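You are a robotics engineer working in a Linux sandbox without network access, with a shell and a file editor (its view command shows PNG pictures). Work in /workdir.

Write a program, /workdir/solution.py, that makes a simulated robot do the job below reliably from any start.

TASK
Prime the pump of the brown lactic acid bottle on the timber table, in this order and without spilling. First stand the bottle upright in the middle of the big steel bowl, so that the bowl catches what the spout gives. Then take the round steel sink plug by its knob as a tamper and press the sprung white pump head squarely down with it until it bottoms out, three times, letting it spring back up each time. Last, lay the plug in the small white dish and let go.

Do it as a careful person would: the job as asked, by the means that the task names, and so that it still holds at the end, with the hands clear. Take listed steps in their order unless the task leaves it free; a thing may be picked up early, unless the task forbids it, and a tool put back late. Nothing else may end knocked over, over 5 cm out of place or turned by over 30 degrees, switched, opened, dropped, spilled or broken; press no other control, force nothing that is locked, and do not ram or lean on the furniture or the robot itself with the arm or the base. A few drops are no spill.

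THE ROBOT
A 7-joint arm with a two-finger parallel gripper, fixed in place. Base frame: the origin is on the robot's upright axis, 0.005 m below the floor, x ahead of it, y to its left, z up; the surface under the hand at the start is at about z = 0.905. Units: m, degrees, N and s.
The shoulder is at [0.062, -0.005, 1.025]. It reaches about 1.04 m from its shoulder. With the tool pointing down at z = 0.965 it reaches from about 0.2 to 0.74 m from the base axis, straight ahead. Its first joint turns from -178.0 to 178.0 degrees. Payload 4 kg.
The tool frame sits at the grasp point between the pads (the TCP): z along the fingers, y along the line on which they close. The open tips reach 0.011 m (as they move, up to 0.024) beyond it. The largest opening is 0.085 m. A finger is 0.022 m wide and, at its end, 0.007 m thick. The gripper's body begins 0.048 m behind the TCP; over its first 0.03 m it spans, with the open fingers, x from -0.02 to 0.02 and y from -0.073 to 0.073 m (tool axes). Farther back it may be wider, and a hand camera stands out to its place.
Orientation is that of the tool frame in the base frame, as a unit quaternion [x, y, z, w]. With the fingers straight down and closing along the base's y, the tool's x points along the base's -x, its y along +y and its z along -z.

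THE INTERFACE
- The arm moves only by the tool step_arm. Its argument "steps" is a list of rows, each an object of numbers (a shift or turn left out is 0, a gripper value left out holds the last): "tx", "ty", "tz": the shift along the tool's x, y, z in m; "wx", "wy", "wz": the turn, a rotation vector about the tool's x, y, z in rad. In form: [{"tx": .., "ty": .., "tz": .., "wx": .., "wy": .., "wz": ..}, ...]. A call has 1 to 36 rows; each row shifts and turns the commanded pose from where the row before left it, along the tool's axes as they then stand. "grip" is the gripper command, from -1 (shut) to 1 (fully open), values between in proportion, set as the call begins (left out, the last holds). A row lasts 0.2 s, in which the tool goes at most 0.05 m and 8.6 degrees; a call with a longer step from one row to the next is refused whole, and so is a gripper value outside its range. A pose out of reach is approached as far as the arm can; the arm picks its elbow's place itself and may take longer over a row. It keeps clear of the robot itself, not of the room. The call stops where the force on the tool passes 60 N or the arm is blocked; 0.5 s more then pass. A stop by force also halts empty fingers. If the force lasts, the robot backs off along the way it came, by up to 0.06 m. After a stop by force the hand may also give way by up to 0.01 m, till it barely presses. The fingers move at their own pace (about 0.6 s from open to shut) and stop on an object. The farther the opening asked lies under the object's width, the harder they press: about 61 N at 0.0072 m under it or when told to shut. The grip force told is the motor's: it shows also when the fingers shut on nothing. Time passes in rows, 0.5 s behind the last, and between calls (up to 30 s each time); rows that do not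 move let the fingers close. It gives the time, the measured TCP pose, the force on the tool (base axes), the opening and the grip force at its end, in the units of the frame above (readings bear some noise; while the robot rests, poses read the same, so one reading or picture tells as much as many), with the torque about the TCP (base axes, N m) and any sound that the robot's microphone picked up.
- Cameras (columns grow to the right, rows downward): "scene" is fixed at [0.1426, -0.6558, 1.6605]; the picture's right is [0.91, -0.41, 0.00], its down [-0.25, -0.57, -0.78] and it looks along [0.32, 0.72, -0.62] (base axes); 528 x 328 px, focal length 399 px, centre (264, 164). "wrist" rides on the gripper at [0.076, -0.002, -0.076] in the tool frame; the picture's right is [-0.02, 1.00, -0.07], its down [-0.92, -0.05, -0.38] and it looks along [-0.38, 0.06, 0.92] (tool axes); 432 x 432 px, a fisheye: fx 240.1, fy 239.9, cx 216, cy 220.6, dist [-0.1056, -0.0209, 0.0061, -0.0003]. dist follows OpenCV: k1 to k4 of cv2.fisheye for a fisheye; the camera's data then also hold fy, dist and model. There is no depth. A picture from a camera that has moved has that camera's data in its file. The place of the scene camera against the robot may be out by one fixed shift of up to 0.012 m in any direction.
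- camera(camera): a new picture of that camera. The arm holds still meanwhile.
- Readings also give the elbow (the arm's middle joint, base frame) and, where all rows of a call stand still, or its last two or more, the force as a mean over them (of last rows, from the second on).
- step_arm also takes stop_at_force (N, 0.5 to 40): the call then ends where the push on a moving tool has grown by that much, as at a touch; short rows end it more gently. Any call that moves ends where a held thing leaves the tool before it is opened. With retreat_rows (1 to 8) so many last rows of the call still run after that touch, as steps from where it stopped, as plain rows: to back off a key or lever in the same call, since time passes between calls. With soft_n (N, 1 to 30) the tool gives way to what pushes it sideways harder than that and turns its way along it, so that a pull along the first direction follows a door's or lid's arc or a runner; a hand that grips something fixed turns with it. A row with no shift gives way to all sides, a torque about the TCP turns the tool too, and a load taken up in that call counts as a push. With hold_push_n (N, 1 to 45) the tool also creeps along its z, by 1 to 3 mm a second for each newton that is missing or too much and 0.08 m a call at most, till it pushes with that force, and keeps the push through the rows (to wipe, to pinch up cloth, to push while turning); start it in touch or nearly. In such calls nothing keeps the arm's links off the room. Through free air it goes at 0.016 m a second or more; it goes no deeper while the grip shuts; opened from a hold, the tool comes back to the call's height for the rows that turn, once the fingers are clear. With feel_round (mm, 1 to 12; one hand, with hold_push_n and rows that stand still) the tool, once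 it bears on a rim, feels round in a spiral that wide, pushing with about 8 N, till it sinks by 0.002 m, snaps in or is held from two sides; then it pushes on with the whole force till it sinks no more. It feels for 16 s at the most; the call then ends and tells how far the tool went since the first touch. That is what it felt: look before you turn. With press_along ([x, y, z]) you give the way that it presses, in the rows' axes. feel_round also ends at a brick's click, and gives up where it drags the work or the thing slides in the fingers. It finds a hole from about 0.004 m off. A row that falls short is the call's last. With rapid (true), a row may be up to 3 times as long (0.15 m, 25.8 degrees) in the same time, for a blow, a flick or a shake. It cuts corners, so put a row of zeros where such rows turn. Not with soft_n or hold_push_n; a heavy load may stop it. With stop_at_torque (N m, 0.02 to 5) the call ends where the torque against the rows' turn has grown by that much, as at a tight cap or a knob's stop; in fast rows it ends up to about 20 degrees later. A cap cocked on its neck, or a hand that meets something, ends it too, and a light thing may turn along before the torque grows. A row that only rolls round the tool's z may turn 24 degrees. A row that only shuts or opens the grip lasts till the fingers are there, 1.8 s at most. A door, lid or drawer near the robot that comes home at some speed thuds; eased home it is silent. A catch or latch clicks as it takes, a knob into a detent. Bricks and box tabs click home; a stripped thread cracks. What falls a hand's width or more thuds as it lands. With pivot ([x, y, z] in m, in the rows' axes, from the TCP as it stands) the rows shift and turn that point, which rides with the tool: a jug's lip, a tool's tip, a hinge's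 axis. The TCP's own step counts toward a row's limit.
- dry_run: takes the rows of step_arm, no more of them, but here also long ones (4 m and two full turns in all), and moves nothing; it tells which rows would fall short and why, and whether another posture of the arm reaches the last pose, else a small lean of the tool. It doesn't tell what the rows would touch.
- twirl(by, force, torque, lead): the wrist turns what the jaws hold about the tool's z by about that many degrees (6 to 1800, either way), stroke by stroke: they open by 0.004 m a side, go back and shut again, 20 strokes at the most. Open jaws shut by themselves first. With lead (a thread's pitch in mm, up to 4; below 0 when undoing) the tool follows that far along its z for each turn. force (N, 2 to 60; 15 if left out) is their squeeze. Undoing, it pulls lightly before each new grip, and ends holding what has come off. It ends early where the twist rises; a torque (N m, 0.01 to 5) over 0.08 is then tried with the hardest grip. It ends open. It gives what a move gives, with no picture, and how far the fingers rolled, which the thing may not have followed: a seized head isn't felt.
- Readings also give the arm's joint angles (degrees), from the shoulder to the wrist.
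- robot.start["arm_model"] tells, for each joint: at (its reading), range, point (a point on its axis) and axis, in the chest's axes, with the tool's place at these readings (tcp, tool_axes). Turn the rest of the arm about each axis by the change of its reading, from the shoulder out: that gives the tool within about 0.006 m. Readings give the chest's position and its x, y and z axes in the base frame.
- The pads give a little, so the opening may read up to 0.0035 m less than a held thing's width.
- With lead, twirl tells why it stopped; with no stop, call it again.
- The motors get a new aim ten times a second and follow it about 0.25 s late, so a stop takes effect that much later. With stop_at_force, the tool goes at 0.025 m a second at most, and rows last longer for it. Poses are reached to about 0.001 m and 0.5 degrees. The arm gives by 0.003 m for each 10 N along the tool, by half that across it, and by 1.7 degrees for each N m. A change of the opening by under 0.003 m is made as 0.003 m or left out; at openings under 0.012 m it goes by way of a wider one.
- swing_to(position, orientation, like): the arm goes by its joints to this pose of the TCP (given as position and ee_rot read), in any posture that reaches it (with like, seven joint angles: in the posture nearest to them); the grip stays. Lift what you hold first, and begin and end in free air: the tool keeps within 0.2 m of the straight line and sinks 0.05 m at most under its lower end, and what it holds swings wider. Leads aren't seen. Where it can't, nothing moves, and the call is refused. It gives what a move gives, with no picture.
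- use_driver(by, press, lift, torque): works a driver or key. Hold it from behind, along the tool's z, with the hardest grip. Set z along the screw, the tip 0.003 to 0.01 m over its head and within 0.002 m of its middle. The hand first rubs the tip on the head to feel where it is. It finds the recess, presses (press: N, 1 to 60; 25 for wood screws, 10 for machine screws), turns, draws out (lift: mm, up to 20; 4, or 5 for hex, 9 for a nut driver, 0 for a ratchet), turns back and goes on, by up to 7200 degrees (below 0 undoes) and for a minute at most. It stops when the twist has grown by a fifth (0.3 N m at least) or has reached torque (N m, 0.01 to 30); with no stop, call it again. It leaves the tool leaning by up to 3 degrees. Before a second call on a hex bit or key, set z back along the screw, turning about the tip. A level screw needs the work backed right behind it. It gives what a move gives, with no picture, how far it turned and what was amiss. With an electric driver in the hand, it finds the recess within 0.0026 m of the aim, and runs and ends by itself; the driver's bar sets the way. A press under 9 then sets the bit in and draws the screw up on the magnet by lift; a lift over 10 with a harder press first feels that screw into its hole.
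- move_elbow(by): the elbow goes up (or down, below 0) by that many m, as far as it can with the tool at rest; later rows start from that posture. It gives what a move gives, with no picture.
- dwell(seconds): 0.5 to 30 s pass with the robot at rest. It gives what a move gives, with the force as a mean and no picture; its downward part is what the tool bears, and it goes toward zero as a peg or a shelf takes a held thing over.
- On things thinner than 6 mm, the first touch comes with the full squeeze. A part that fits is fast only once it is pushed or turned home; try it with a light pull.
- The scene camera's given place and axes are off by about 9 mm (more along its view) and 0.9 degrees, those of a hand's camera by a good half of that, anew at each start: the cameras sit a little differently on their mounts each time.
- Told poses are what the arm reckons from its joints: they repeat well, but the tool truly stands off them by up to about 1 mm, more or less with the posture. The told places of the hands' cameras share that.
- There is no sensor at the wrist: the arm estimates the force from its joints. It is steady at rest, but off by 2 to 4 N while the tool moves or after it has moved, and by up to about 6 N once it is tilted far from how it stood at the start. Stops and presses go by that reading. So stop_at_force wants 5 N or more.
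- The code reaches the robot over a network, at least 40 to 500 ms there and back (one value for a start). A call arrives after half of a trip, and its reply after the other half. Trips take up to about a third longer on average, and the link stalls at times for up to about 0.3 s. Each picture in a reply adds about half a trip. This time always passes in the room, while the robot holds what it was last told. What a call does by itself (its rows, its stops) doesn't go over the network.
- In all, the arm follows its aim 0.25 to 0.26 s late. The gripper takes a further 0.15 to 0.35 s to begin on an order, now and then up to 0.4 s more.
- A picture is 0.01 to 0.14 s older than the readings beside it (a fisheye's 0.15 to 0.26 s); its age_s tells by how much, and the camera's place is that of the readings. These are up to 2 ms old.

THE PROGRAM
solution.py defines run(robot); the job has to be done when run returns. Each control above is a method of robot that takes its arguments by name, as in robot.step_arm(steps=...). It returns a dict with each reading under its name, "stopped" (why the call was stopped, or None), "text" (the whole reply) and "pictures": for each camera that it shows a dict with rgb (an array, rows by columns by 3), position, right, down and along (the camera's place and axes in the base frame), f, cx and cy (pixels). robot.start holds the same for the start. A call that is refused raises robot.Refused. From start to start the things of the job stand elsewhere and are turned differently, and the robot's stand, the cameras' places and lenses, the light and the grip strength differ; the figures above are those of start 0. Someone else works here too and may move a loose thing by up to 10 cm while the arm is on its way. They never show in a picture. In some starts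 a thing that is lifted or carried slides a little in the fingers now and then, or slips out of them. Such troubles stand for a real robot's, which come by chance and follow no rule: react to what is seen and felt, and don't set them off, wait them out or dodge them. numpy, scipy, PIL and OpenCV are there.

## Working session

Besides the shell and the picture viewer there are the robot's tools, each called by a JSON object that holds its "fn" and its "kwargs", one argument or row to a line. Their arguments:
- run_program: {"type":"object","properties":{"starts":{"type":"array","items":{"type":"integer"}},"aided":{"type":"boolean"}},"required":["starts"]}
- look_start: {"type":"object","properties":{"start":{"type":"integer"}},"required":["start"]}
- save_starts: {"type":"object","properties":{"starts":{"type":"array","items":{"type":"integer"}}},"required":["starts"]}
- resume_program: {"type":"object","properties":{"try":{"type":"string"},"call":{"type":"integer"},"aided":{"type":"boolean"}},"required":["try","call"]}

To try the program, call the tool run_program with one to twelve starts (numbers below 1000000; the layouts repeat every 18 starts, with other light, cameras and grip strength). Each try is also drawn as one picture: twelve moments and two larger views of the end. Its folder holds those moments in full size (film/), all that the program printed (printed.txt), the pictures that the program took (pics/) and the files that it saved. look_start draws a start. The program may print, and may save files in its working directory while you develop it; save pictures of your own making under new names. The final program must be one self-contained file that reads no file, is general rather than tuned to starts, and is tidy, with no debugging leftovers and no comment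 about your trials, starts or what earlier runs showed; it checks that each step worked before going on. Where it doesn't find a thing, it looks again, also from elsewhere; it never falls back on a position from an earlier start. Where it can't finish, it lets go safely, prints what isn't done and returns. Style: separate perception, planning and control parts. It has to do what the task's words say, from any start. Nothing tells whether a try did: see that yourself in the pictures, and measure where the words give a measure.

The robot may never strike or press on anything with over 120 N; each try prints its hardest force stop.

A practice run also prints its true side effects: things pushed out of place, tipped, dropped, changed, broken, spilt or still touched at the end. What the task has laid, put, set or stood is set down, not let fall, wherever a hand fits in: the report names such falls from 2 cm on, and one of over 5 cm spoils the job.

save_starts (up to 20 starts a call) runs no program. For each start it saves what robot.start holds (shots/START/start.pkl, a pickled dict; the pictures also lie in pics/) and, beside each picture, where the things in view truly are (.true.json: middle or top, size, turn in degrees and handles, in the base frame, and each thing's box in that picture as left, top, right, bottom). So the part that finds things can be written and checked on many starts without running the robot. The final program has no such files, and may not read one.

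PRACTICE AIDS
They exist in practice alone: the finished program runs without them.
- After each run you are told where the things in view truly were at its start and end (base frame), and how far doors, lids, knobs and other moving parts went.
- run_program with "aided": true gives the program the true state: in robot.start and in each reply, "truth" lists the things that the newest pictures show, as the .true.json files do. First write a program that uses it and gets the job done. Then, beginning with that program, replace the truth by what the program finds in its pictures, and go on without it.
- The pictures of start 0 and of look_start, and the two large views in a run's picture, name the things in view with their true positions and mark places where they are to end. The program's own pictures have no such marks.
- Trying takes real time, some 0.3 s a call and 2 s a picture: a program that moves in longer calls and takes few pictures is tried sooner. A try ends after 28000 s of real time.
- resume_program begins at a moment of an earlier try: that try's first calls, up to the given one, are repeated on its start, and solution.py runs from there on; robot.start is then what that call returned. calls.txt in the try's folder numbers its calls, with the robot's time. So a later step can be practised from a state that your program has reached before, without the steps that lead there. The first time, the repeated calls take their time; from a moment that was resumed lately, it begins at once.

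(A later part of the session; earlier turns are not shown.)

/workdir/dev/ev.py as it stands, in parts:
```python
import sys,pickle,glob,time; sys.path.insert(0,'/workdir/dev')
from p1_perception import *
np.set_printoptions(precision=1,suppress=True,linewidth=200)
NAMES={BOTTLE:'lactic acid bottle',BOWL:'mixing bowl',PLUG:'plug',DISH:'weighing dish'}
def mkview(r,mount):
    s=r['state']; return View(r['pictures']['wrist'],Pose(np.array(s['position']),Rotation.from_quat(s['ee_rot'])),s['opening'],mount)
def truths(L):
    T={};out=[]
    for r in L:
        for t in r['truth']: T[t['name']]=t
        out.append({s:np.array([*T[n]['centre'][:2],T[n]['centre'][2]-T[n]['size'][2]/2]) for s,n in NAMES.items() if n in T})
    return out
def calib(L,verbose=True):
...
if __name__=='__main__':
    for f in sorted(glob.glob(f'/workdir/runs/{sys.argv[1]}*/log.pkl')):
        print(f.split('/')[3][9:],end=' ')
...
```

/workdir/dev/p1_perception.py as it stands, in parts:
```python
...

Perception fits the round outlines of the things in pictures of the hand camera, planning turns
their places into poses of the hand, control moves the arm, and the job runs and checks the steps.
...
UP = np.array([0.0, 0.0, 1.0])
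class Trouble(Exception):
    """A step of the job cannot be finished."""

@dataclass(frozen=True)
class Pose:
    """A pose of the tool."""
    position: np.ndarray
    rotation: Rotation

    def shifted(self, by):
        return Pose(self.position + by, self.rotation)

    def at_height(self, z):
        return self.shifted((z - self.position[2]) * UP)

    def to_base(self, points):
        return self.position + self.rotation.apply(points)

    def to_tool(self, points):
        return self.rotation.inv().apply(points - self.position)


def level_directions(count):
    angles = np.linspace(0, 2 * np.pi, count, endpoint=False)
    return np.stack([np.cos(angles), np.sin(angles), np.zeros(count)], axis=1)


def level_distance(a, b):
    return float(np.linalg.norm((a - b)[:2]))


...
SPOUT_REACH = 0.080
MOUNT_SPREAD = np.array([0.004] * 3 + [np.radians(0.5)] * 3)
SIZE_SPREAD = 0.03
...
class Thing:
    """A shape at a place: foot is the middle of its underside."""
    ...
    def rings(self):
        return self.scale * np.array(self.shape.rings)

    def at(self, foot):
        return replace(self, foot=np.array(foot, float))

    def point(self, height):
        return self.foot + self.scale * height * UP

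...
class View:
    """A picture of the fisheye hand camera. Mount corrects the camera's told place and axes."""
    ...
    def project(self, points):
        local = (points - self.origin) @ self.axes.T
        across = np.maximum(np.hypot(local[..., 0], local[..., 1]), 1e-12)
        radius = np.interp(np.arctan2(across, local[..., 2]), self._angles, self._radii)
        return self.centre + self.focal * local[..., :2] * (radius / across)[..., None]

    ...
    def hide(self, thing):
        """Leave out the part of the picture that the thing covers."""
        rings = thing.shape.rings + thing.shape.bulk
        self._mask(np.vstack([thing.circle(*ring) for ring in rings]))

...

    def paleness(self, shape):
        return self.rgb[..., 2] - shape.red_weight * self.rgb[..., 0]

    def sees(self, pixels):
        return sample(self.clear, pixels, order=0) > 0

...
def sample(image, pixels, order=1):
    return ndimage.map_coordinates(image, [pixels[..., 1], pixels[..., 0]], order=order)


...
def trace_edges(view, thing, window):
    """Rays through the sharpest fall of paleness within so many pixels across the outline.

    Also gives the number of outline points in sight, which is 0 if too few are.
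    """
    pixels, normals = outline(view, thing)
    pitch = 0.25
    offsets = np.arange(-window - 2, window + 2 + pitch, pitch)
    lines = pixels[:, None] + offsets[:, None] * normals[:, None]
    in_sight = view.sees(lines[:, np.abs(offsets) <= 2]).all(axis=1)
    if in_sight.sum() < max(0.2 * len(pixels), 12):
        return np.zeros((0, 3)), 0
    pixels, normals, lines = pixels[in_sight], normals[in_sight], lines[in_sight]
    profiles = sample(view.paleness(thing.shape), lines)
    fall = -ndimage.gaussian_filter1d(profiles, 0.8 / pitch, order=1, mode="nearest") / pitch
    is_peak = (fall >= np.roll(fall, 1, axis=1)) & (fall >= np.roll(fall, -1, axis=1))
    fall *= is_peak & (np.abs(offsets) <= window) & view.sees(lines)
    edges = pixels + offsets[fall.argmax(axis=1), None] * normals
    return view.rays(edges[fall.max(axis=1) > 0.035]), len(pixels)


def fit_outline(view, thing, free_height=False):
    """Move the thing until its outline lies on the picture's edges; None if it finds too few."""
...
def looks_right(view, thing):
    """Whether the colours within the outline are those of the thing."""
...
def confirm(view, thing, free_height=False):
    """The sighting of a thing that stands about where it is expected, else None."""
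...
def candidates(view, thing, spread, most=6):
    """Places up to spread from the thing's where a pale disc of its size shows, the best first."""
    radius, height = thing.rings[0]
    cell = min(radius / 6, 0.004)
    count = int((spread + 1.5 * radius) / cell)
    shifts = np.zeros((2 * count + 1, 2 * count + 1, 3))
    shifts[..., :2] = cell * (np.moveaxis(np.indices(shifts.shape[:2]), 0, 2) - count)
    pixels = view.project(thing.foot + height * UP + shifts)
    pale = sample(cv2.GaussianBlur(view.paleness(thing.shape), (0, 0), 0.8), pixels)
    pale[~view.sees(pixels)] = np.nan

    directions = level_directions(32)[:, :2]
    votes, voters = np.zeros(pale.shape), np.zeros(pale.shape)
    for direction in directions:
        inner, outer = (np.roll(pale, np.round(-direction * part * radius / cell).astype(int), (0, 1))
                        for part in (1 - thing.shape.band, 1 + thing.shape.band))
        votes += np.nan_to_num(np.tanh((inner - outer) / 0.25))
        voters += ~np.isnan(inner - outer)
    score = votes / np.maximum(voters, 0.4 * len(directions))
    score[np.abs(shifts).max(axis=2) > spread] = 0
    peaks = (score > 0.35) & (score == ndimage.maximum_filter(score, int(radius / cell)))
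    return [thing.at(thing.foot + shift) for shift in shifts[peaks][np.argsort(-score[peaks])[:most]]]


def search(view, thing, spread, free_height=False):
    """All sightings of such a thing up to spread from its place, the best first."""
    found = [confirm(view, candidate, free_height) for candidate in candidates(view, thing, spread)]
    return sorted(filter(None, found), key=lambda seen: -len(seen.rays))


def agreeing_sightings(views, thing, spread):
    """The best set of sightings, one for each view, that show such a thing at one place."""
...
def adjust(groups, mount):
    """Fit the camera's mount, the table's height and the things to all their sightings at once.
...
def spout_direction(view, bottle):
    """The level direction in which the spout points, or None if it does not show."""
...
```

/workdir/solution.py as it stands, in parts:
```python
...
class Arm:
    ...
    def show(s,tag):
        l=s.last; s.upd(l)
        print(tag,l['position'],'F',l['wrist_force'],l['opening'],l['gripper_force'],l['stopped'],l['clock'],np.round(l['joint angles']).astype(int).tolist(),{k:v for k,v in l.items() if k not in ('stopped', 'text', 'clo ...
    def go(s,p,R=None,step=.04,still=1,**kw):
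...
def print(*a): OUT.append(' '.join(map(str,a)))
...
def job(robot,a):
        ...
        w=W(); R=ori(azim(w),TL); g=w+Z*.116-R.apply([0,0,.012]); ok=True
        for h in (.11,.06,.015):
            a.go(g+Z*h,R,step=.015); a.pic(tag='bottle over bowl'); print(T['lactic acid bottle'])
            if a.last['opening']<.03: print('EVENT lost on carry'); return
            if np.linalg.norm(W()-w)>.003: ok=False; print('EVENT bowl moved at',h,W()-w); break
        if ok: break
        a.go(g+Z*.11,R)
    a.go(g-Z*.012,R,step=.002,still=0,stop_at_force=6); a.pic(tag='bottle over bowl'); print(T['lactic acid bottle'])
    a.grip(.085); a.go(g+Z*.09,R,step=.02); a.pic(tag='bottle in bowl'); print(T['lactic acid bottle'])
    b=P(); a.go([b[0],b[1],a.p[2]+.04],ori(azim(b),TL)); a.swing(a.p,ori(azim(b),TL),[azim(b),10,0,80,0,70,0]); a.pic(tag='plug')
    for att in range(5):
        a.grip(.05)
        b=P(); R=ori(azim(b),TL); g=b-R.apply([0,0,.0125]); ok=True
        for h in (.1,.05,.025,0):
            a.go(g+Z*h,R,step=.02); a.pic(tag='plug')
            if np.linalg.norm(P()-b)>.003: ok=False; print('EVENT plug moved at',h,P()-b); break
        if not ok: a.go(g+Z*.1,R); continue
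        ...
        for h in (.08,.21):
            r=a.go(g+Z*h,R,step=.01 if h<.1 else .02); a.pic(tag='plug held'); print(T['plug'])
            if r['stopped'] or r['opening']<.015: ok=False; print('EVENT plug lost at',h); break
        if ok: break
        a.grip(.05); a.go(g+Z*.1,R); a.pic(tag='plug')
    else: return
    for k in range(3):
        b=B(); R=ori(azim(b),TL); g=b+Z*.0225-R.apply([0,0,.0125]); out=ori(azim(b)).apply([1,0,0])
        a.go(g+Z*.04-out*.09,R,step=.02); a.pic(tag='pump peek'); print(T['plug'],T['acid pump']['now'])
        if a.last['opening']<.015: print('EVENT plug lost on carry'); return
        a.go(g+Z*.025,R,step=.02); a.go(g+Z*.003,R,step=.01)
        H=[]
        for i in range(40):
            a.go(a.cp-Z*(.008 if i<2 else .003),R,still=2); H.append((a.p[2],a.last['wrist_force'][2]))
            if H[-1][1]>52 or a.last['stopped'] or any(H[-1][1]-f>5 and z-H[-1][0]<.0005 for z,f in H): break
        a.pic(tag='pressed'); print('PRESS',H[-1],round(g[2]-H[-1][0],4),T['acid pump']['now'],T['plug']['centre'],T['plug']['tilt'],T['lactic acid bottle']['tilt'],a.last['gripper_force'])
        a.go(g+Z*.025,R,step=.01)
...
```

View /workdir/dev/z.png

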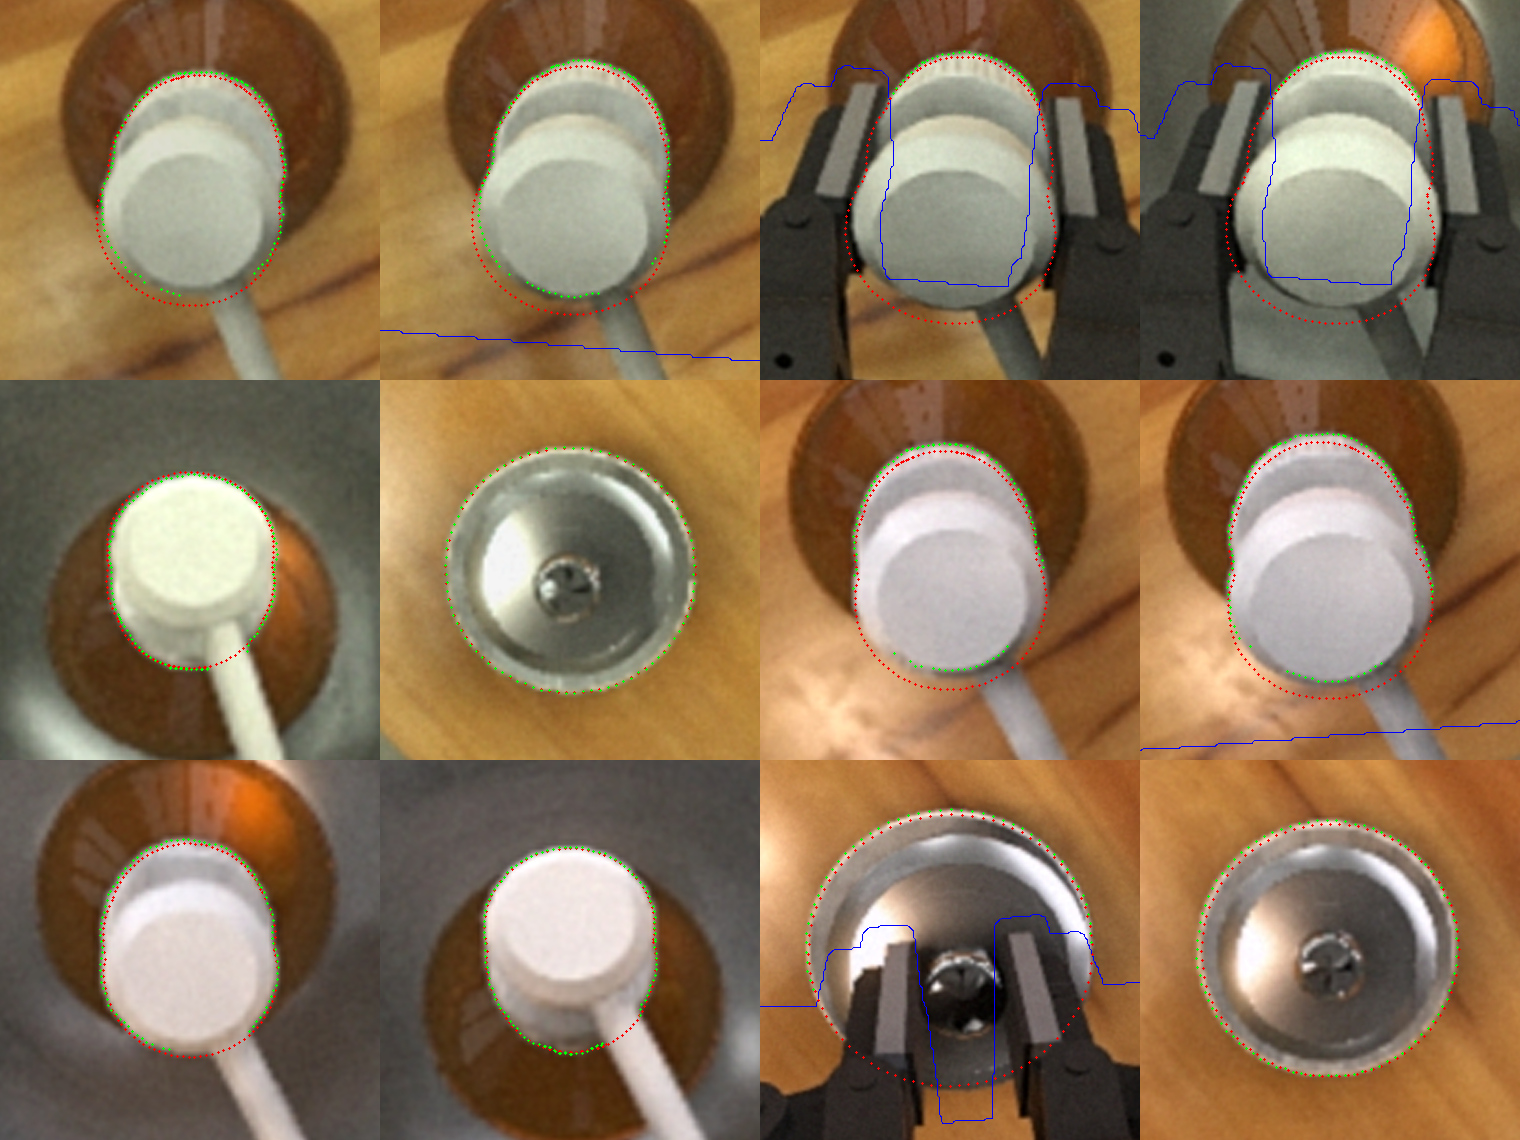

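```bash
cd /workdir/dev; python3 - <<'EOF'
s=open('p1_perception.py').read()
a=s.index('@dataclass(frozen=True)\nclass Shape:'); b=s.index('MOUNT_SPREAD =')
s=s[:a]+'''@dataclass(frozen=True)
class Shape:
    """An upright round thing at its nominal size."""
    name: str
    rings: tuple        # (radius, height over the foot) of the circles that make up its outline
    tint: tuple         # weights of red, green and blue under which it outshines its background
    band: float         # the tint is compared this part of the radius inside and outside
    bulk: tuple = ()    # further circles that hide what lies behind it


PUMP_TOP = 0.156
PUMP_TRAVEL = 0.013
SPOUT_HEIGHT = 0.149
HEAD_RINGS = ((0.0155, 0.153), (0.013, PUMP_TOP), (0.0155, 0.142))
COLLAR_RINGS = ((0.018, 0.123), (0.018, 0.105), (0.0175, 0.101))
SHOULDER_RING = (0.033, 0.087)
BODY_RINGS = ((0.04, 0.077), (0.04, 0.04), (0.04, 0.004))

BOTTLE = Shape("bottle", HEAD_RINGS + COLLAR_RINGS, (-0.4, 0, 1), 0.4, BODY_RINGS)
BOTTLE_PRESSED = replace(BOTTLE, rings=tuple((radius, height - PUMP_TRAVEL)
                                             for radius, height in HEAD_RINGS) + COLLAR_RINGS)
BOTTLE_BODY = Shape("bottle's body", BODY_RINGS, (0.6, 0, -1), 0.2)
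BOWL = Shape("bowl", ((0.1, 0.0905),), (-1, 0, 1), 0.08)
PLUG = Shape("plug", ((0.034, 0.003),), (-1, 0, 1), 0.2, ((0.011, 0.027),))
DISH = Shape("dish", ((0.0402, 0.022),), (-0.6, 0, 1), 0.15)

'''+s[b:]
s=s.replace('''    def paleness(self, shape):
        return self.rgb[..., 2] - shape.red_weight * self.rgb[..., 0]''','''    def tinted(self, shape):
        return self.rgb @ np.array(shape.tint, np.float32)''').replace('view.paleness(','view.tinted(').replace('sharpest fall of paleness','sharpest fall of the tint').replace('where a pale disc of its size shows','where a disc of its size and tint shows').replace('shows, the best first."""\n    radius','shows, best first."""\n    radius')
import re
s=re.sub(r'\bpale\b','tint',s)
s+='''

def sight_held(view, thing, slides):
    """A held thing as the view shows it, given how far it may have slid down; None if unclear."""
    fits = [fit_outline(view, thing.at(thing.foot - slide * UP), free_height=True)
            for slide in slides]
    fits = [seen for seen in fits if seen and seen.support > 0.65
            and level_distance(seen.thing.foot, thing.foot) < 0.008
            and -0.008 < thing.foot[2] - seen.thing.foot[2] < max(slides) + 0.008]
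    return max(fits, key=lambda seen: seen.support).thing if fits else None


def head_is_up(view, bottle):
    """Whether the pump's outline fits better with its head up than with its head down."""
    up, down = (fit_outline(view, replace(bottle, shape=shape))
                for shape in (BOTTLE, BOTTLE_PRESSED))
    return up is not None and (down is None or up.support > down.support)


def leans(view, bottle):
    """Whether the pump shows clearly off the middle of the bottle's body."""
    body = fit_outline(view, replace(bottle, shape=BOTTLE_BODY))
    return bool(body and body.support > 0.55
                and level_distance(body.thing.foot, bottle.foot) > 0.005)


def plug_shows_in(view, dish):
    """Whether the dish's rim is unbroken and steel covers its white middle."""
    rim = fit_outline(view, dish)
    return bool(rim and rim.support > 0.55 and looks_right(
        view, Thing(PLUG, rim.thing.point(DISH.rings[0][1]))))


def clutter(view, points):
    """For each row of points, how much the picture there is crossed by edges, from 0 to 1."""
    edges = ndimage.gaussian_gradient_magnitude(view.tinted(PLUG), 1.2) > 0.025
    pixels = view.project(points)
    return (sample(ndimage.maximum_filter(edges, 7).astype(np.float32), pixels)
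            * view.sees(pixels)).mean(axis=-1)
'''
open('p1_perception.py','w').write(s)
EOF
cat > p2_rest.py <<'EOF'


# ------------------------------------------------------------------------------------------------
# Planning
# ------------------------------------------------------------------------------------------------

@dataclass(frozen=True)
class Grip:
    """How a thing is handled: the bottle by the pump's fixed collar, the plug by its knob."""
    height: float       # of the gripped part over the foot
    width: float        # of the gripped part
    opening: float      # of the fingers on their way to and from it
    carry: float        # height of the foot over the table while it is carried
    slack: float        # how far it may slide down in the fingers


GRIPS = {BOTTLE: Grip(0.1165, 0.036, 0.07, 0.165, 0.013),
         PLUG: Grip(0.0232, 0.021, 0.045, 0.195, 0.012)}
SEAT_HEIGHT = {BOWL: 0.004, DISH: 0.0195}       # where the bottle and the plug come to rest
STOPS_OVER_SEAT = {BOWL: (0.115, 0.06, 0.02), DISH: (0.055, 0.018)}
STOPS_OVER_GRIP = (0.09, 0.05, 0.025, 0.0)
PAD_DEPTH = 0.012           # a gripped part lies this far beyond the TCP
NOMINAL_TABLE = 0.90        # only for the first search; the true height is measured
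CLEAR_HEIGHT = 0.22         # over the table, for the empty hand
SWING_HEIGHT = 0.28
LEANS = (20, 24, 27, 30)    # of the hand away from the robot; the camera then looks straight down
PEEK_BACK = 0.09            # a held thing stays this far back so that the camera sees past it
SEARCH_MIDDLE = np.array([0.55, 0.0, 0.0])
SEARCH_SPREAD = 0.75
SURVEYS = ((0.44, 0.36, (45, 22, 0, -22)),      # radius, height and headings of the hand
           (0.34, 0.32, (-35, -10, 15, 40, 62)),
           (0.54, 0.30, (55, 33, 11, -11, -33)))
CALIBRATION_VIEWS = ((0, 20, 0, 0.24),          # turn, lean, roll, camera's height over the pump
                     (50, 20, 20, 0.18), (0, 0, 0, 0.16), (-60, 20, -20, 0.18), (0, 45, 0, 0.18))


def hand_rotation(heading, lean, roll=0.0):
    """Fingers down and leaning toward the heading, with the camera on that side."""
    return (Rotation.from_euler("z", heading, degrees=True) * Rotation.from_quat([1, 0, 0, 0])
            * Rotation.from_euler("YX", [lean, roll], degrees=True))


def ahead(heading):
    return np.array([np.cos(np.radians(heading)), np.sin(np.radians(heading)), 0.0])


def pose_with(tool_point, place, rotation):
    """The pose that brings a point of the tool frame to a place."""
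    return Pose(place - rotation.apply(tool_point), rotation)


def between(a, b, part):
    turn = (b.rotation * a.rotation.inv()).as_rotvec()
    return Pose(a.position + part * (b.position - a.position),
                Rotation.from_rotvec(part * turn) * a.rotation)


class Planner:
    """Chooses poses of the hand that suit the arm and leave room for the things around."""

    def __init__(self, start, pose):
        model = start["arm_model"]
        shoulder, elbow, wrist = np.array(model["point"])[[1, 3, 5]]
        self.shoulder = shoulder + start["chest position"]
        self.arm_length = np.linalg.norm(elbow - shoulder) + np.linalg.norm(wrist - elbow)
        self.hand_length = np.linalg.norm(model["tcp"] - wrist)
        self.camera = pose.to_tool(start["pictures"]["wrist"]["position"])

    def heading_to(self, place):
        x, y, _ = place - self.shoulder
        return np.degrees(np.arctan2(y, x))

    def plain_posture(self, pose):
        """Joint angles with the elbow up and the arm in one plane."""
        return [float(self.heading_to(pose.position)), 10, 0, 75, 0, 75, 0]

    def reaches(self, pose):
        stretch = np.linalg.norm(pose.to_base([0, 0, -self.hand_length]) - self.shoulder)
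        return 0.36 < stretch / self.arm_length < 0.97

    def lean_for(self, *places):
        """The least lean with which the TCP gets to all of the places."""
        return next((lean for lean in LEANS if all(
            self.reaches(Pose(place, hand_rotation(self.heading_to(place), lean)))
            for place in places)), LEANS[-1])

    def within_reach(self, pose):
        """The pose, drawn toward the robot as far as needed."""
        back = -ahead(self.heading_to(pose.position))
        options = [pose.shifted(by * back) for by in np.arange(0, 0.3, 0.01)]
        return next(filter(self.reaches, options), pose)

    def survey(self, index, table):
        radius, height, headings = SURVEYS[index]
        return [Pose(self.shoulder + radius * ahead(heading), hand_rotation(heading, LEANS[0]))
                .at_height(table + height) for heading in headings]

    def calibration(self, bottle):
        heading = self.heading_to(bottle.foot)
        return [self.within_reach(pose_with(self.camera, bottle.point(PUMP_TOP) + height * UP,
                                            hand_rotation(heading + turn, lean, roll)))
                for turn, lean, roll, height in CALIBRATION_VIEWS]

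    def overhead(self, place, z):
        """The empty hand at height z, with the camera over the place."""
        rotation = hand_rotation(self.heading_to(place), LEANS[0])
        return self.within_reach(pose_with(self.camera, place, rotation).at_height(z))

    def peek(self, place, z, lean):
        """The loaded hand at height z, short of the place."""
        heading = self.heading_to(place)
        return self.within_reach(
            Pose(place - PEEK_BACK * ahead(heading), hand_rotation(heading, lean)).at_height(z))

    def roomy_rotation(self, view, place, lean, bowl, spout=None):
        """The hand's rotation at a place that keeps its flanks clear of other things.

        With a spout, the fingers stay on either side of it.
        """
        liked = self.heading_to(place if spout is None else bowl.foot)
        turns = np.arange(-90, 91, 10)
        rotations = [hand_rotation(liked + turn, lean) for turn in turns]
        flank = list(itertools.product((-0.025, 0, 0.025), (-0.075, -0.06, 0.06, 0.075),
                                       (-0.07, -0.04)))
        flanks = np.array([place + rotation.apply(flank) for rotation in rotations])
        cost = clutter(view, flanks) + 0.25 * (turns / 60) ** 2
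        radius, height = bowl.rings[0]
        off_rim = np.abs(np.linalg.norm((flanks - bowl.foot)[..., :2], axis=2) - radius)
        low = flanks[..., 2] < bowl.foot[2] + height + 0.02
        cost += 100 * (low * np.maximum(0.015 - off_rim, 0)).max(axis=1)
        cost += [0 if self.reaches(Pose(place, rotation))
                 and self.reaches(Pose(place + 0.12 * UP, rotation)) else 5
                 for rotation in rotations]
        if spout is not None:
            cost += [0 if abs(ahead(liked + turn) @ spout) > np.cos(np.radians(25)) else 3
                     for turn in turns]
        return rotations[int(np.argmin(cost))]


# ------------------------------------------------------------------------------------------------
# Control
# ------------------------------------------------------------------------------------------------

ROW_TIME = 0.2
ROW_TURN = 8.0
ROWS_PER_CALL = 34
STILL_ROWS = [{"tx": 0.0}] * 2
FREE_SPEED, CARRY_SPEED, NEAR_SPEED, TOUCH_SPEED = 0.22, 0.12, 0.025, 0.008
BUMP_FORCE, TOUCH_FORCE, PRESS_LIMIT = 7.0, 5.5, 52.0


class Arm:
    """Moves the tool to poses of the base frame. Aim is the pose that is commanded."""

    def __init__(self, robot):
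        self.robot = robot
        self.state = robot.start
        self.aim = self.pose

    @property
    def pose(self):
        return Pose(np.array(self.state["position"]), Rotation.from_quat(self.state["ee_rot"]))

    @property
    def opening(self):
        return self.state["opening"]

    @property
    def upward_force(self):
        return self.state.get("mean force", self.state["wrist_force"])[2]

    @property
    def twisted(self):
        return abs(self.state["joint angles"][2]) > 35

    def picture(self):
        return self.robot.camera(camera="wrist")["pictures"]["wrist"]

    def grip(self, opening):
        command = float(np.clip(2 * opening / 0.085 - 1, -1, 1))
        self.state = self.robot.step_arm(steps=STILL_ROWS * 2, grip=command)

    def _rows(self, path):
        rows = []
        for a, b in zip([self.aim] + path, path):
            step = [*a.to_tool(b.position), *(a.rotation.inv() * b.rotation).as_rotvec()]
            rows.append(dict(zip(("tx", "ty", "tz", "wx", "wy", "wz"), map(float, step))))
        return rows

    def _line(self, target, speed):
        """Poses for the rows of a straight move; a fast one begins and ends gently."""
        turn = np.degrees((target.rotation * self.aim.rotation.inv()).magnitude())
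        rows = max(np.linalg.norm(target.position - self.aim.position) / (speed * ROW_TIME),
                   turn / ROW_TURN, 1)
        paces = [1.0] * int(np.ceil(rows))
        if speed > NEAR_SPEED:
            paces = [0.3, 0.7] + paces[1:] + [0.7, 0.3]
        return [between(self.aim, target, part) for part in np.cumsum(paces) / sum(paces)]

    def follow(self, path, **stops):
        """Go through the poses, a row for each. False if the arm was stopped or fell short."""
        for first in range(0, len(path), ROWS_PER_CALL):
            part = path[first:first + ROWS_PER_CALL]
            self.state = self.robot.step_arm(steps=self._rows(part) + STILL_ROWS, **stops)
            if self.state["stopped"] or "out of reach" in self.state["text"]:
                self.aim = self.pose
                return False
            self.aim = part[-1]
        return True

    def move(self, target, speed, **stops):
        """Go straight to a pose in free air. False if the arm did not get there."""
        arrived = self.follow(self._line(target, speed), **stops)
        self.aim = between(self.aim, self.pose, 0.4)
        return arrived

    def can_go_straight(self, target):
        reply = self.robot.dry_run(steps=self._rows([target]))
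        return "short by" not in reply["text"]

    def swing(self, target, posture):
        try:
            self.state = self.robot.swing_to(position=target.position.tolist(), like=posture,
                                             orientation=target.rotation.as_quat().tolist())
        except self.robot.Refused:
            return False
        self.aim = self.pose
        return not self.state["stopped"] and self.move(target, NEAR_SPEED)

    def feel_toward(self, target, speed, force):
        """Go toward a pose until something is in the way, and tell whether something was.

        The force reading wanders while the arm moves, so a stop counts only if the tool gets no
        farther at the next try.
        """
        for attempt in range(5):
            before = self.pose.position
            if self.move(target, speed if attempt == 0 else TOUCH_SPEED, stop_at_force=force):
                return False
            if attempt > 0 and np.linalg.norm(self.pose.position - before) < 0.002:
                break
        return True

    def press_home(self, contact):
        """Press straight down until the tool sinks no more, then come back the same way.

        Contact is the pose where the touch is expected. The arm's give under the load is steered
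        out, so that the tool neither tilts nor drags. Tells whether the stroke bottomed out.
        """
        path = [self.aim]
        rest = self.upward_force
        touch = contact.position[2]
        readings = []
        bottomed = False
        force = depth = 0.0
        while not bottomed and force < PRESS_LIMIT and depth < PUMP_TRAVEL + 0.018:
            error = (contact.position - self.pose.position) * [1, 1, 0]
            tilt = (contact.rotation * self.pose.rotation.inv()).as_rotvec()
            step = 0.002 if force > 35 else 0.003 if depth > 0.6 * PUMP_TRAVEL else 0.005
            path.append(Pose(self.aim.position + 0.6 * error - step * UP,
                             Rotation.from_rotvec(0.8 * tilt) * self.aim.rotation))
            if len(path) > 60 or not self.follow(path[-1:]):
                self.move(path[0], NEAR_SPEED)
                return False
            z, force = self.pose.position[2], self.upward_force - rest
            if force > 4:
                touch = max(touch, z + 0.002)
            depth = touch - z
            stalled = any(force - f > 5 and height - z < 0.0005 for height, f in readings)
            bottomed = (stalled and depth > 0.6 * PUMP_TRAVEL
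                        or force >= PRESS_LIMIT and (stalled or depth > 0.9 * PUMP_TRAVEL))
            readings.append((z, force))
        self.follow(path[-2::-1])
        return bottomed


# ------------------------------------------------------------------------------------------------
# The job
# ------------------------------------------------------------------------------------------------

STROKES = 3
MOST_SETBACKS = 10
MOVED = 0.005           # a thing seen this far from where it was has been moved
WELL_CENTRED = 0.007    # the bottle's distance from the bowl's middle once it is set down
STILL_CAUGHT = 0.012    # up to this distance the spout is over the bowl


class Setback(Exception):
    """A step went wrong in a way that a fresh attempt can mend."""


@dataclass
class Load:
    """What the fingers hold."""
    thing: Thing        # as it stood before it was lifted
    taken_at: Pose
    lean: float
    foot: np.ndarray    # in the tool frame

    @property
    def slide(self):
        return self.thing.foot[2] - self.taken_at.to_base(self.foot)[2]


class Job:
    """Runs the steps in their order and checks each of them."""

    def __init__(self, robot):
        self.arm = Arm(robot)
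        self.planner = Planner(robot.start, self.arm.pose)
        self.mount = np.zeros(6)
        self.table = NOMINAL_TABLE
        self.things = {}
        self.load = None
        self.bottle_stands = False
        self.strokes = 0
        self.plug_laid = False

    def steps_left(self):
        steps = ((self.bottle_stands, self.stand_bottle, "standing the bottle in the bowl"),
                 (self.strokes == STROKES, self.prime_pump,
                  f"{STROKES - self.strokes} of the {STROKES} pump strokes"),
                 (self.plug_laid, self.lay_plug, "laying the plug in the dish"))
        return [(step, words) for done, step, words in steps if not done]

    def work(self):
        setbacks = 0
        while self.steps_left():
            step = self.steps_left()[0][0] if self.things else self.measure_scene
            try:
                step()
            except Setback as setback:
                setbacks += 1
                if setbacks > MOST_SETBACKS:
                    raise Trouble(setback) from setback
                print(f"Trying again: {setback}.")
                self.free_hand()

    # Steps

    def measure_scene(self):
        """Find the things, then view the pump from several sides to calibrate the hand camera."""
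        groups = self.survey()
        self.mount, self.table, things, _ = adjust(groups, self.mount)
        bottle, bowl = things[:2]
        far_sightings = len(groups[0])
        for pose in [self.planner.overhead(bowl.foot, self.table + SWING_HEIGHT),
                     *self.planner.calibration(bottle)]:
            self.arm.move(pose, FREE_SPEED)
            view = self.look()
            for group, thing in zip(groups, things):
                if level_distance(view.origin, thing.foot) < view.origin[2] - self.table:
                    seen = confirm(view, thing, free_height=True)
                    group += [seen] if seen else search(view, thing, 0.015, free_height=True)[:1]
            self.mount, self.table, things, misfits = adjust(groups, self.mount)
        if len(groups[0]) < far_sightings + 4 or max(itertools.chain(*misfits)) > 2.5:
            self.mount, self.table = np.zeros(6), NOMINAL_TABLE
            raise Setback("the views of the table do not agree")
        self.things = {thing.shape: thing.at([*thing.foot[:2], self.table]) for thing in things}

    def stand_bottle(self):
        self.pick(BOTTLE)
        self.set_down_in(BOWL)
        self.inspect_bottle(WELL_CENTRED)

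    def prime_pump(self):
        self.pick(PLUG)
        bottle = self.inspect_bottle(STILL_CAUGHT)
        while self.strokes < STROKES:
            rotation = hand_rotation(self.planner.heading_to(bottle.foot), self.load.lean)
            contact = pose_with(self.load.foot, bottle.point(PUMP_TOP), rotation)
            self.go(contact.shifted(0.03 * UP))
            self.go(contact.shifted(0.012 * UP))
            if not self.arm.press_home(contact):
                raise Setback("the pump head did not bottom out")
            self.strokes += 1
            bottle = self.inspect_bottle(STILL_CAUGHT)

    def lay_plug(self):
        if self.load is None:
            self.pick(PLUG)
        self.set_down_in(DISH)
        for height in (0.15, CLEAR_HEIGHT, SWING_HEIGHT):
            self.go(self.planner.within_reach(self.arm.aim.at_height(self.table + height)))
            if plug_shows_in(self.look(), self.things[DISH]):
                break
        else:
            raise Setback("the plug does not show in the dish")
        self.plug_laid = True
        self.inspect_bottle(STILL_CAUGHT)

    # Looking

    def look(self):
        """A new view. It brings the place of a held thing up to date and then leaves that out."""
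        view = View(self.arm.picture(), self.arm.pose, self.arm.opening, self.mount)
        if self.load:
            expected = self.load.thing.at(view.pose.to_base(self.load.foot))
            slides = (0, 0.006) if self.holds_well() else np.arange(0, 0.05, 0.008)
            over_dish = level_distance(expected.foot, self.things[DISH].foot) < 0.06
            held = None if over_dish else sight_held(view, expected, slides)
            if held:
                self.load.foot = view.pose.to_tool(held.foot)
            view.hide(held or expected)
        return view

    def survey(self):
        """Sightings of the bottle, the bowl, the plug and the dish from high over the table."""
        views = []
        for index in range(len(SURVEYS)):
            poses = self.planner.survey(index, self.table)
            any(self.swing(pose) for pose in poses)
            for pose in poses:
                self.arm.move(pose, FREE_SPEED)
                views.append(self.look())
            found = {shape: agreeing_sightings(views, Thing(shape, SEARCH_MIDDLE + self.table * UP),
                                               SEARCH_SPREAD)
                     for shape in (BOTTLE, BOWL, PLUG, DISH)}
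            missing = [shape.name for shape, group in found.items() if len(group) < 2]
            if not missing:
                return list(found.values())
        raise Trouble(f"the {' and the '.join(missing)} could not be found")

    def locate(self, shape):
        """Sight a thing where it was last seen, else around there, else anywhere on the table."""
        thing = self.things[shape]
        nearby = [(thing.foot + 0.07 * side, 0.15) for side in (np.zeros(3), *level_directions(3))]
        afar = [(pose.position, 0.4) for pose in self.planner.survey(2, self.table)]
        for place, spread in nearby + afar:
            if self.load:
                self.travel(self.planner.peek(place, self.clear_height(), self.load.lean))
            else:
                self.travel(self.planner.overhead(place, self.table + SWING_HEIGHT))
            view = self.look()
            seen = confirm(view, thing)
            found = [seen] if seen else search(view, thing.at([*place[:2], thing.foot[2]]), spread)
            if found:
                self.things[shape] = found[0].thing
                return found[0].thing, view
        raise Trouble(f"the {shape.name} could not be found again")

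    def recheck(self, shape):
        """The thing as a new view shows it, provided that it has stayed where it was."""
        thing = self.things[shape]
        view = self.look()
        seen = fit_outline(view, thing)
        if not seen or seen.support < 0.5 or level_distance(seen.thing.foot, thing.foot) > MOVED:
            raise Setback(f"the {shape.name} does not show where it was")
        self.things[shape] = seen.thing
        return seen.thing

    def inspect_bottle(self, tolerance):
        """The bottle, once it is seen upright in the middle of the bowl with its pump head up."""
        bottle, view = self.locate(BOTTLE)
        if not head_is_up(view, bottle):
            self.go(self.arm.aim.shifted(-0.03 * ahead(self.planner.heading_to(bottle.foot))))
            if not head_is_up(self.look(), bottle):
                raise Trouble("the pump head has not sprung back up")
        upright = not leans(view, bottle)
        view.hide(bottle)
        seen = confirm(view, self.things[BOWL])
        bowl = self.things[BOWL] = seen.thing if seen else self.locate(BOWL)[0]
        self.bottle_stands = upright and level_distance(bottle.foot, bowl.foot) < tolerance
        if not self.bottle_stands:
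            raise Setback("the bottle is not upright in the middle of the bowl")
        return bottle

    # Moving

    def clear_height(self):
        """The TCP's height at which the hand and its load pass over everything."""
        if self.load is None:
            return self.table + CLEAR_HEIGHT
        hang = -self.load.taken_at.rotation.apply(self.load.foot)[2]
        return self.table + GRIPS[self.load.thing.shape].carry + hang

    def swing(self, pose):
        return self.arm.swing(pose, self.planner.plain_posture(pose))

    def go(self, pose):
        arrived = self.arm.move(pose, CARRY_SPEED if self.load else FREE_SPEED)
        self.check_hold()
        if not arrived:
            raise Setback("the arm did not get where it was sent")

    def rise(self):
        """Go straight up to the clear height, drawing in only where the reach ends."""
        for z in (self.table + 0.15, self.clear_height()):
            if self.arm.aim.position[2] < z - 0.005:
                self.arm.move(self.planner.within_reach(self.arm.aim.at_height(z)), CARRY_SPEED)
                self.check_hold()

    def travel(self, pose):
        """Go over the things to a high pose, untwisting the arm where it needs that."""
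        self.rise()
        if not self.arm.can_go_straight(pose):
            high = self.planner.within_reach(self.arm.aim.at_height(self.clear_height() + 0.06))
            self.arm.move(high, CARRY_SPEED)
            self.swing(high)
        self.go(pose)

    def creep(self, pose):
        """Go slowly to a pose near things, stopping at a touch."""
        touched = self.arm.feel_toward(pose, NEAR_SPEED, BUMP_FORCE)
        self.check_hold()
        if touched:
            raise Setback("the hand met something on its way down")

    # Handling

    def holds_well(self):
        grip = GRIPS[self.load.thing.shape]
        return abs(self.arm.opening - grip.width * self.load.thing.scale) < 0.0036

    def check_hold(self):
        if self.load and (not self.holds_well()
                          or self.load.slide > GRIPS[self.load.thing.shape].slack):
            raise Setback(f"the {self.load.thing.shape.name} is not held as it should be")

    def pick(self, shape):
        """Come down on the thing in stages, looking at each, then grip and lift it."""
        grip = GRIPS[shape]
        thing, view = self.locate(shape)
        if level_distance(view.origin, thing.foot) > 0.03:
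            thing, view = self.locate(shape)
        if self.arm.twisted:
            self.swing(self.arm.aim)
        bowl = self.things[BOWL]
        lean = self.planner.lean_for(bowl.foot + 0.25 * UP, thing.point(grip.height) + 0.12 * UP,
                                     self.things[DISH].foot + 0.15 * UP)
        spout = spout_direction(view, thing) if shape is BOTTLE else None
        view.hide(thing)
        rotation = self.planner.roomy_rotation(view, thing.point(grip.height), lean, bowl, spout)
        self.arm.grip(grip.opening)
        for height in STOPS_OVER_GRIP:
            pose = pose_with([0, 0, PAD_DEPTH], thing.point(grip.height) + height * UP, rotation)
            if height == STOPS_OVER_GRIP[0]:
                self.travel(self.planner.within_reach(pose.at_height(self.clear_height())))
                self.go(pose)
            else:
                self.creep(pose)
            thing = self.recheck(shape)
        self.arm.grip(0.0)
        self.load = Load(thing, self.arm.pose, lean, self.arm.pose.to_tool(thing.foot) * [1, 0, 1])
        self.check_hold()
        self.go(self.arm.aim.shifted(0.03 * UP))
        self.look()
        self.check_hold()

    def set_down_in(self, shape):
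        """Lower the load into the middle of the bowl or dish until that bears it, and let go."""
        vessel, view = self.locate(shape)
        rotation = hand_rotation(self.planner.heading_to(vessel.foot), self.load.lean)
        if shape is DISH:
            view.hide(vessel)
            knob = vessel.point(SEAT_HEIGHT[DISH] + GRIPS[PLUG].height)
            rotation = self.planner.roomy_rotation(view, knob, self.load.lean, self.things[BOWL])

        def over_seat(height):
            return pose_with(self.load.foot, vessel.point(SEAT_HEIGHT[shape]) + height * UP, rotation)

        self.go(self.planner.within_reach(over_seat(0.125)))
        for height in STOPS_OVER_SEAT[shape]:
            self.creep(over_seat(height))
            vessel = self.recheck(shape)
        self.arm.move(over_seat(STOPS_OVER_SEAT[shape][-1] - 0.004), NEAR_SPEED)
        borne = self.arm.feel_toward(over_seat(-0.025), TOUCH_SPEED, TOUCH_FORCE)
        if not borne:
            raise Setback(f"the {shape.name} was not felt under the {self.load.thing.shape.name}")
        self.let_go(vessel.point(SEAT_HEIGHT[shape])[2])

    def let_go(self, support):
        """Open the fingers round a load that rests at the height of support, and draw them off."""
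        thing = self.load.thing
        self.things[thing.shape] = thing.at([*self.arm.pose.to_base(self.load.foot)[:2], support])
        self.load = None
        self.arm.grip(GRIPS[thing.shape].opening)
        self.arm.move(self.arm.aim.shifted(0.06 * UP), CARRY_SPEED)

    def free_hand(self):
        """Put whatever the fingers still hold back where it was taken, and lift the hand clear."""
        if self.load:
            load = self.load
            if self.arm.opening > 0.005:
                self.put_back()
            away = level_distance(self.arm.pose.position, load.taken_at.position) > 0.02
            self.let_go(self.table if away else load.thing.foot[2])
        self.rise()

    def put_back(self):
        home = self.load.taken_at
        if level_distance(self.arm.pose.position, home.position) > 0.005:
            for pose in (self.arm.aim, home):
                self.arm.move(self.planner.within_reach(pose.at_height(self.clear_height())),
                              CARRY_SPEED)
        self.look()
        lowest = home.position[2] + max(self.load.slide, 0) + 0.005
        if self.holds_well() or self.load.thing.shape is PLUG:
            if self.arm.pose.position[2] > lowest + 0.015:
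                self.arm.feel_toward(home.at_height(lowest + 0.01), NEAR_SPEED, BUMP_FORCE)
            self.arm.feel_toward(home.shifted(-0.02 * UP), TOUCH_SPEED, TOUCH_FORCE)
        else:
            # The fingers have the pump head, and bearing down on it would work the pump.
            lowest = max(lowest, home.position[2] + 0.025)
            if self.arm.pose.position[2] > lowest:
                self.arm.move(home.at_height(lowest), TOUCH_SPEED, stop_at_force=TOUCH_FORCE)


def run(robot):
    job = Job(robot)
    try:
        job.work()
        print("Done: the bottle stands in the bowl, its pump is primed and the plug is in the dish.")
    except (Trouble, robot.Refused) as trouble:
        left = ", ".join(words for _, words in job.steps_left()) or "the last check"
        print(f"Stopped: {trouble}. Not done: {left}.")
        job.free_hand()
EOF
cat > p3_debug.py <<'EOF'


# ---- development logging
import pickle as _pickle, inspect as _inspect
_run = run
class _Spy:
    def __init__(s, robot): s.r=robot; s.start=robot.start; s.Refused=robot.Refused; s.out=[]; s.log=[]; s.last=robot.start
    def __getattr__(s, name):
        def call(**kw):
            r=getattr(s.r,name)(**kw)
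            f=_inspect.currentframe().f_back; st=[]; job=None
            while f:
                if isinstance(f.f_locals.get('self'),Job): job=f.f_locals['self']; st.append(f.f_code.co_name)
                f=f.f_back
            tag='/'.join(x for x in st[::-1] if x!='work')
            if name=='camera':
                r2=dict(r); r2['state']={k:v for k,v in s.last.items() if k!='pictures'}; r2['tag']=tag
                r2['job']=dict(mount=job.mount,table=job.table,things={k.name:(t.foot,t.scale) for k,t in job.things.items()},load=job.load and (job.load.thing.shape.name,job.load.foot))
                s.out.append(f"PIC {len(s.log)} {tag} "+' '.join(f"{k.name}{np.round(t.foot,4).tolist()}" for k,t in job.things.items())+(f" load{np.round(job.load.foot*1e3,1).tolist()} slide {job.load.slide*1e3:.1f}" if job.load else '')); s.log.append(r2)
            elif name=='dry_run': s.out.append('dry '+r['text'][:100].replace('\n',' '))
            else:
                s.last=r
                s.out.append(f"{name[:5]} {tag} t{r['clock']} {r['position']} q{r['ee_rot']} F{r.get('mean force',r['wrist_force'])} o{r['opening']} g{r['gripper_force']} J{np.round(r['joint angles']).astype(int).tolist()} {(r['stopped'] or '')[:50]} "+' '.join(f'{k}:{v}' for k,v in r.items() if 'reach' in k or 'sound' in k or 'hear' in k))
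            return r
        return call
def run(robot):
    spy=_Spy(robot)
    try: _run(spy)
    finally:
        _pickle.dump(spy.log,open('log.pkl','wb')); open('out.txt','w').write('\n'.join(spy.out)+'\n')
EOF
cat p1_perception.py p2_rest.py p3_debug.py > ../solution.py; cat p1_perception.py p2_rest.py > sol.py; python3 -c "import sol"; sed -i 's/from p1_perception import/from sol import/' ev.py
cat > ev3.py <<'EOF'
from ev import *
for f in sorted(glob.glob(f'/workdir/runs/{sys.argv[1]}*/log.pkl')):
    L=pickle.load(open(f,'rb')); m,tab,th,G=calib(L,False); TT=truths(L); th={t.shape:t for t in th}; o=[]; first=set()
    for i,r in enumerate(L):
        tag=r['tag']
        if tag in first or tag not in('pump peek','bottle in bowl','done','plug','bottle'): continue
        first.add(tag)
        v=mkview(r,m); T={s:th[s].at(TT[i][s]) for s in th}
        if tag in('pump peek','bottle in bowl'):
            u,d,b=(fit_outline(v,replace(T[BOTTLE],shape=s)) for s in (BOTTLE,BOTTLE_PRESSED,BOTTLE_BODY)); o.append('%s up %.2f dn %.2f body %.2f %.1f |'%(tag[:4],u.support,d.support,b.support,1e3*level_distance(b.thing.foot,u.thing.foot)))
        if tag=='done': o.append(str(plug_shows_in(v,T[DISH])))
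        if tag=='bottle': d=spout_direction(v,T[BOTTLE]); o.append('spout %.0f'%(np.degrees(np.arctan2(-d[1],-d[0]))-90-[t for t in r['truth'] if t['name']==NAMES[BOTTLE]][0]['yaw']))
        if tag=='plug': v.hide(T[PLUG]); o.append('clut '+''.join(str(int(9*c)) for c in clutter(v,np.array([[T[PLUG].foot+r*d+h*UP for r in(.06,.07,.08) for h in (.06,.09)] for d in level_directions(12)]))))
    print(f[23:26],*o)
EOF
python3 ev3.py 00[56]
```

```text
0/l spout 2 bott up 0.94 dn 0.66 body 0.49 0.9 | clut 000300000000 pump up 0.87 dn 0.47 body 0.52 1.5 |
1/l spout 2 bott up 0.92 dn 0.65 body 0.47 1.3 | clut 000060004000 pump up 0.93 dn 0.53 body 0.49 1.3 | True
2/l spout -1 bott up 0.95 dn 0.69 body 0.49 1.7 | clut 001070001000 pump up 0.93 dn 0.58 body 0.45 1.7 | True
3/l spout 1 bott up 0.95 dn 0.73 body 0.48 2.5 | clut 000343430100 pump up 0.94 dn 0.58 body 0.39 1.6 | True
4/l spout -1 bott up 0.94 dn 0.65 body 0.52 1.6 | clut 001010000090 pump up 0.89 dn 0.60 body 0.41 1.7 | True
5/l spout -0 bott up 0.93 dn 0.65 body 0.60 1.2 | clut 300010000050 pump up 0.93 dn 0.54 body 0.53 1.0 | True
24/ spout 2 bott up 0.91 dn 0.68 body 0.39 2.2 | clut 030900000900 pump up 0.92 dn 0.59 body 0.55 2.1 | True
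26/ spout 2 bott up 0.87 dn 0.65 body 0.58 0.9 | clut 006740009000 pump up 0.93 dn 0.54 body 0.53 0.8 | True
27/ spout 1 bott up 0.92 dn 0.68 body 0.48 1.4 | clut 000020420000 pump up 0.94 dn 0.55 body 0.47 1.5 | True
29/ spout -2 bott up 0.94 dn 0.73 body 0.52 1.6 | clut 000400000000 pump up 0.91 dn 0.60 body 0.47 2.1 | True
32/ spout -1 bott up 0.86 dn 0.67 body 0.56 1.6 | clut 000009300000 pump up 0.86 dn 0.65 body 0.44 1.1 | True
34/ spout -0 bott up 0.87 dn 0.73 body 0.46 1.4 | clut 000010008000 pump up 0.94 dn 0.59 body 0.47 2.2 | True
```

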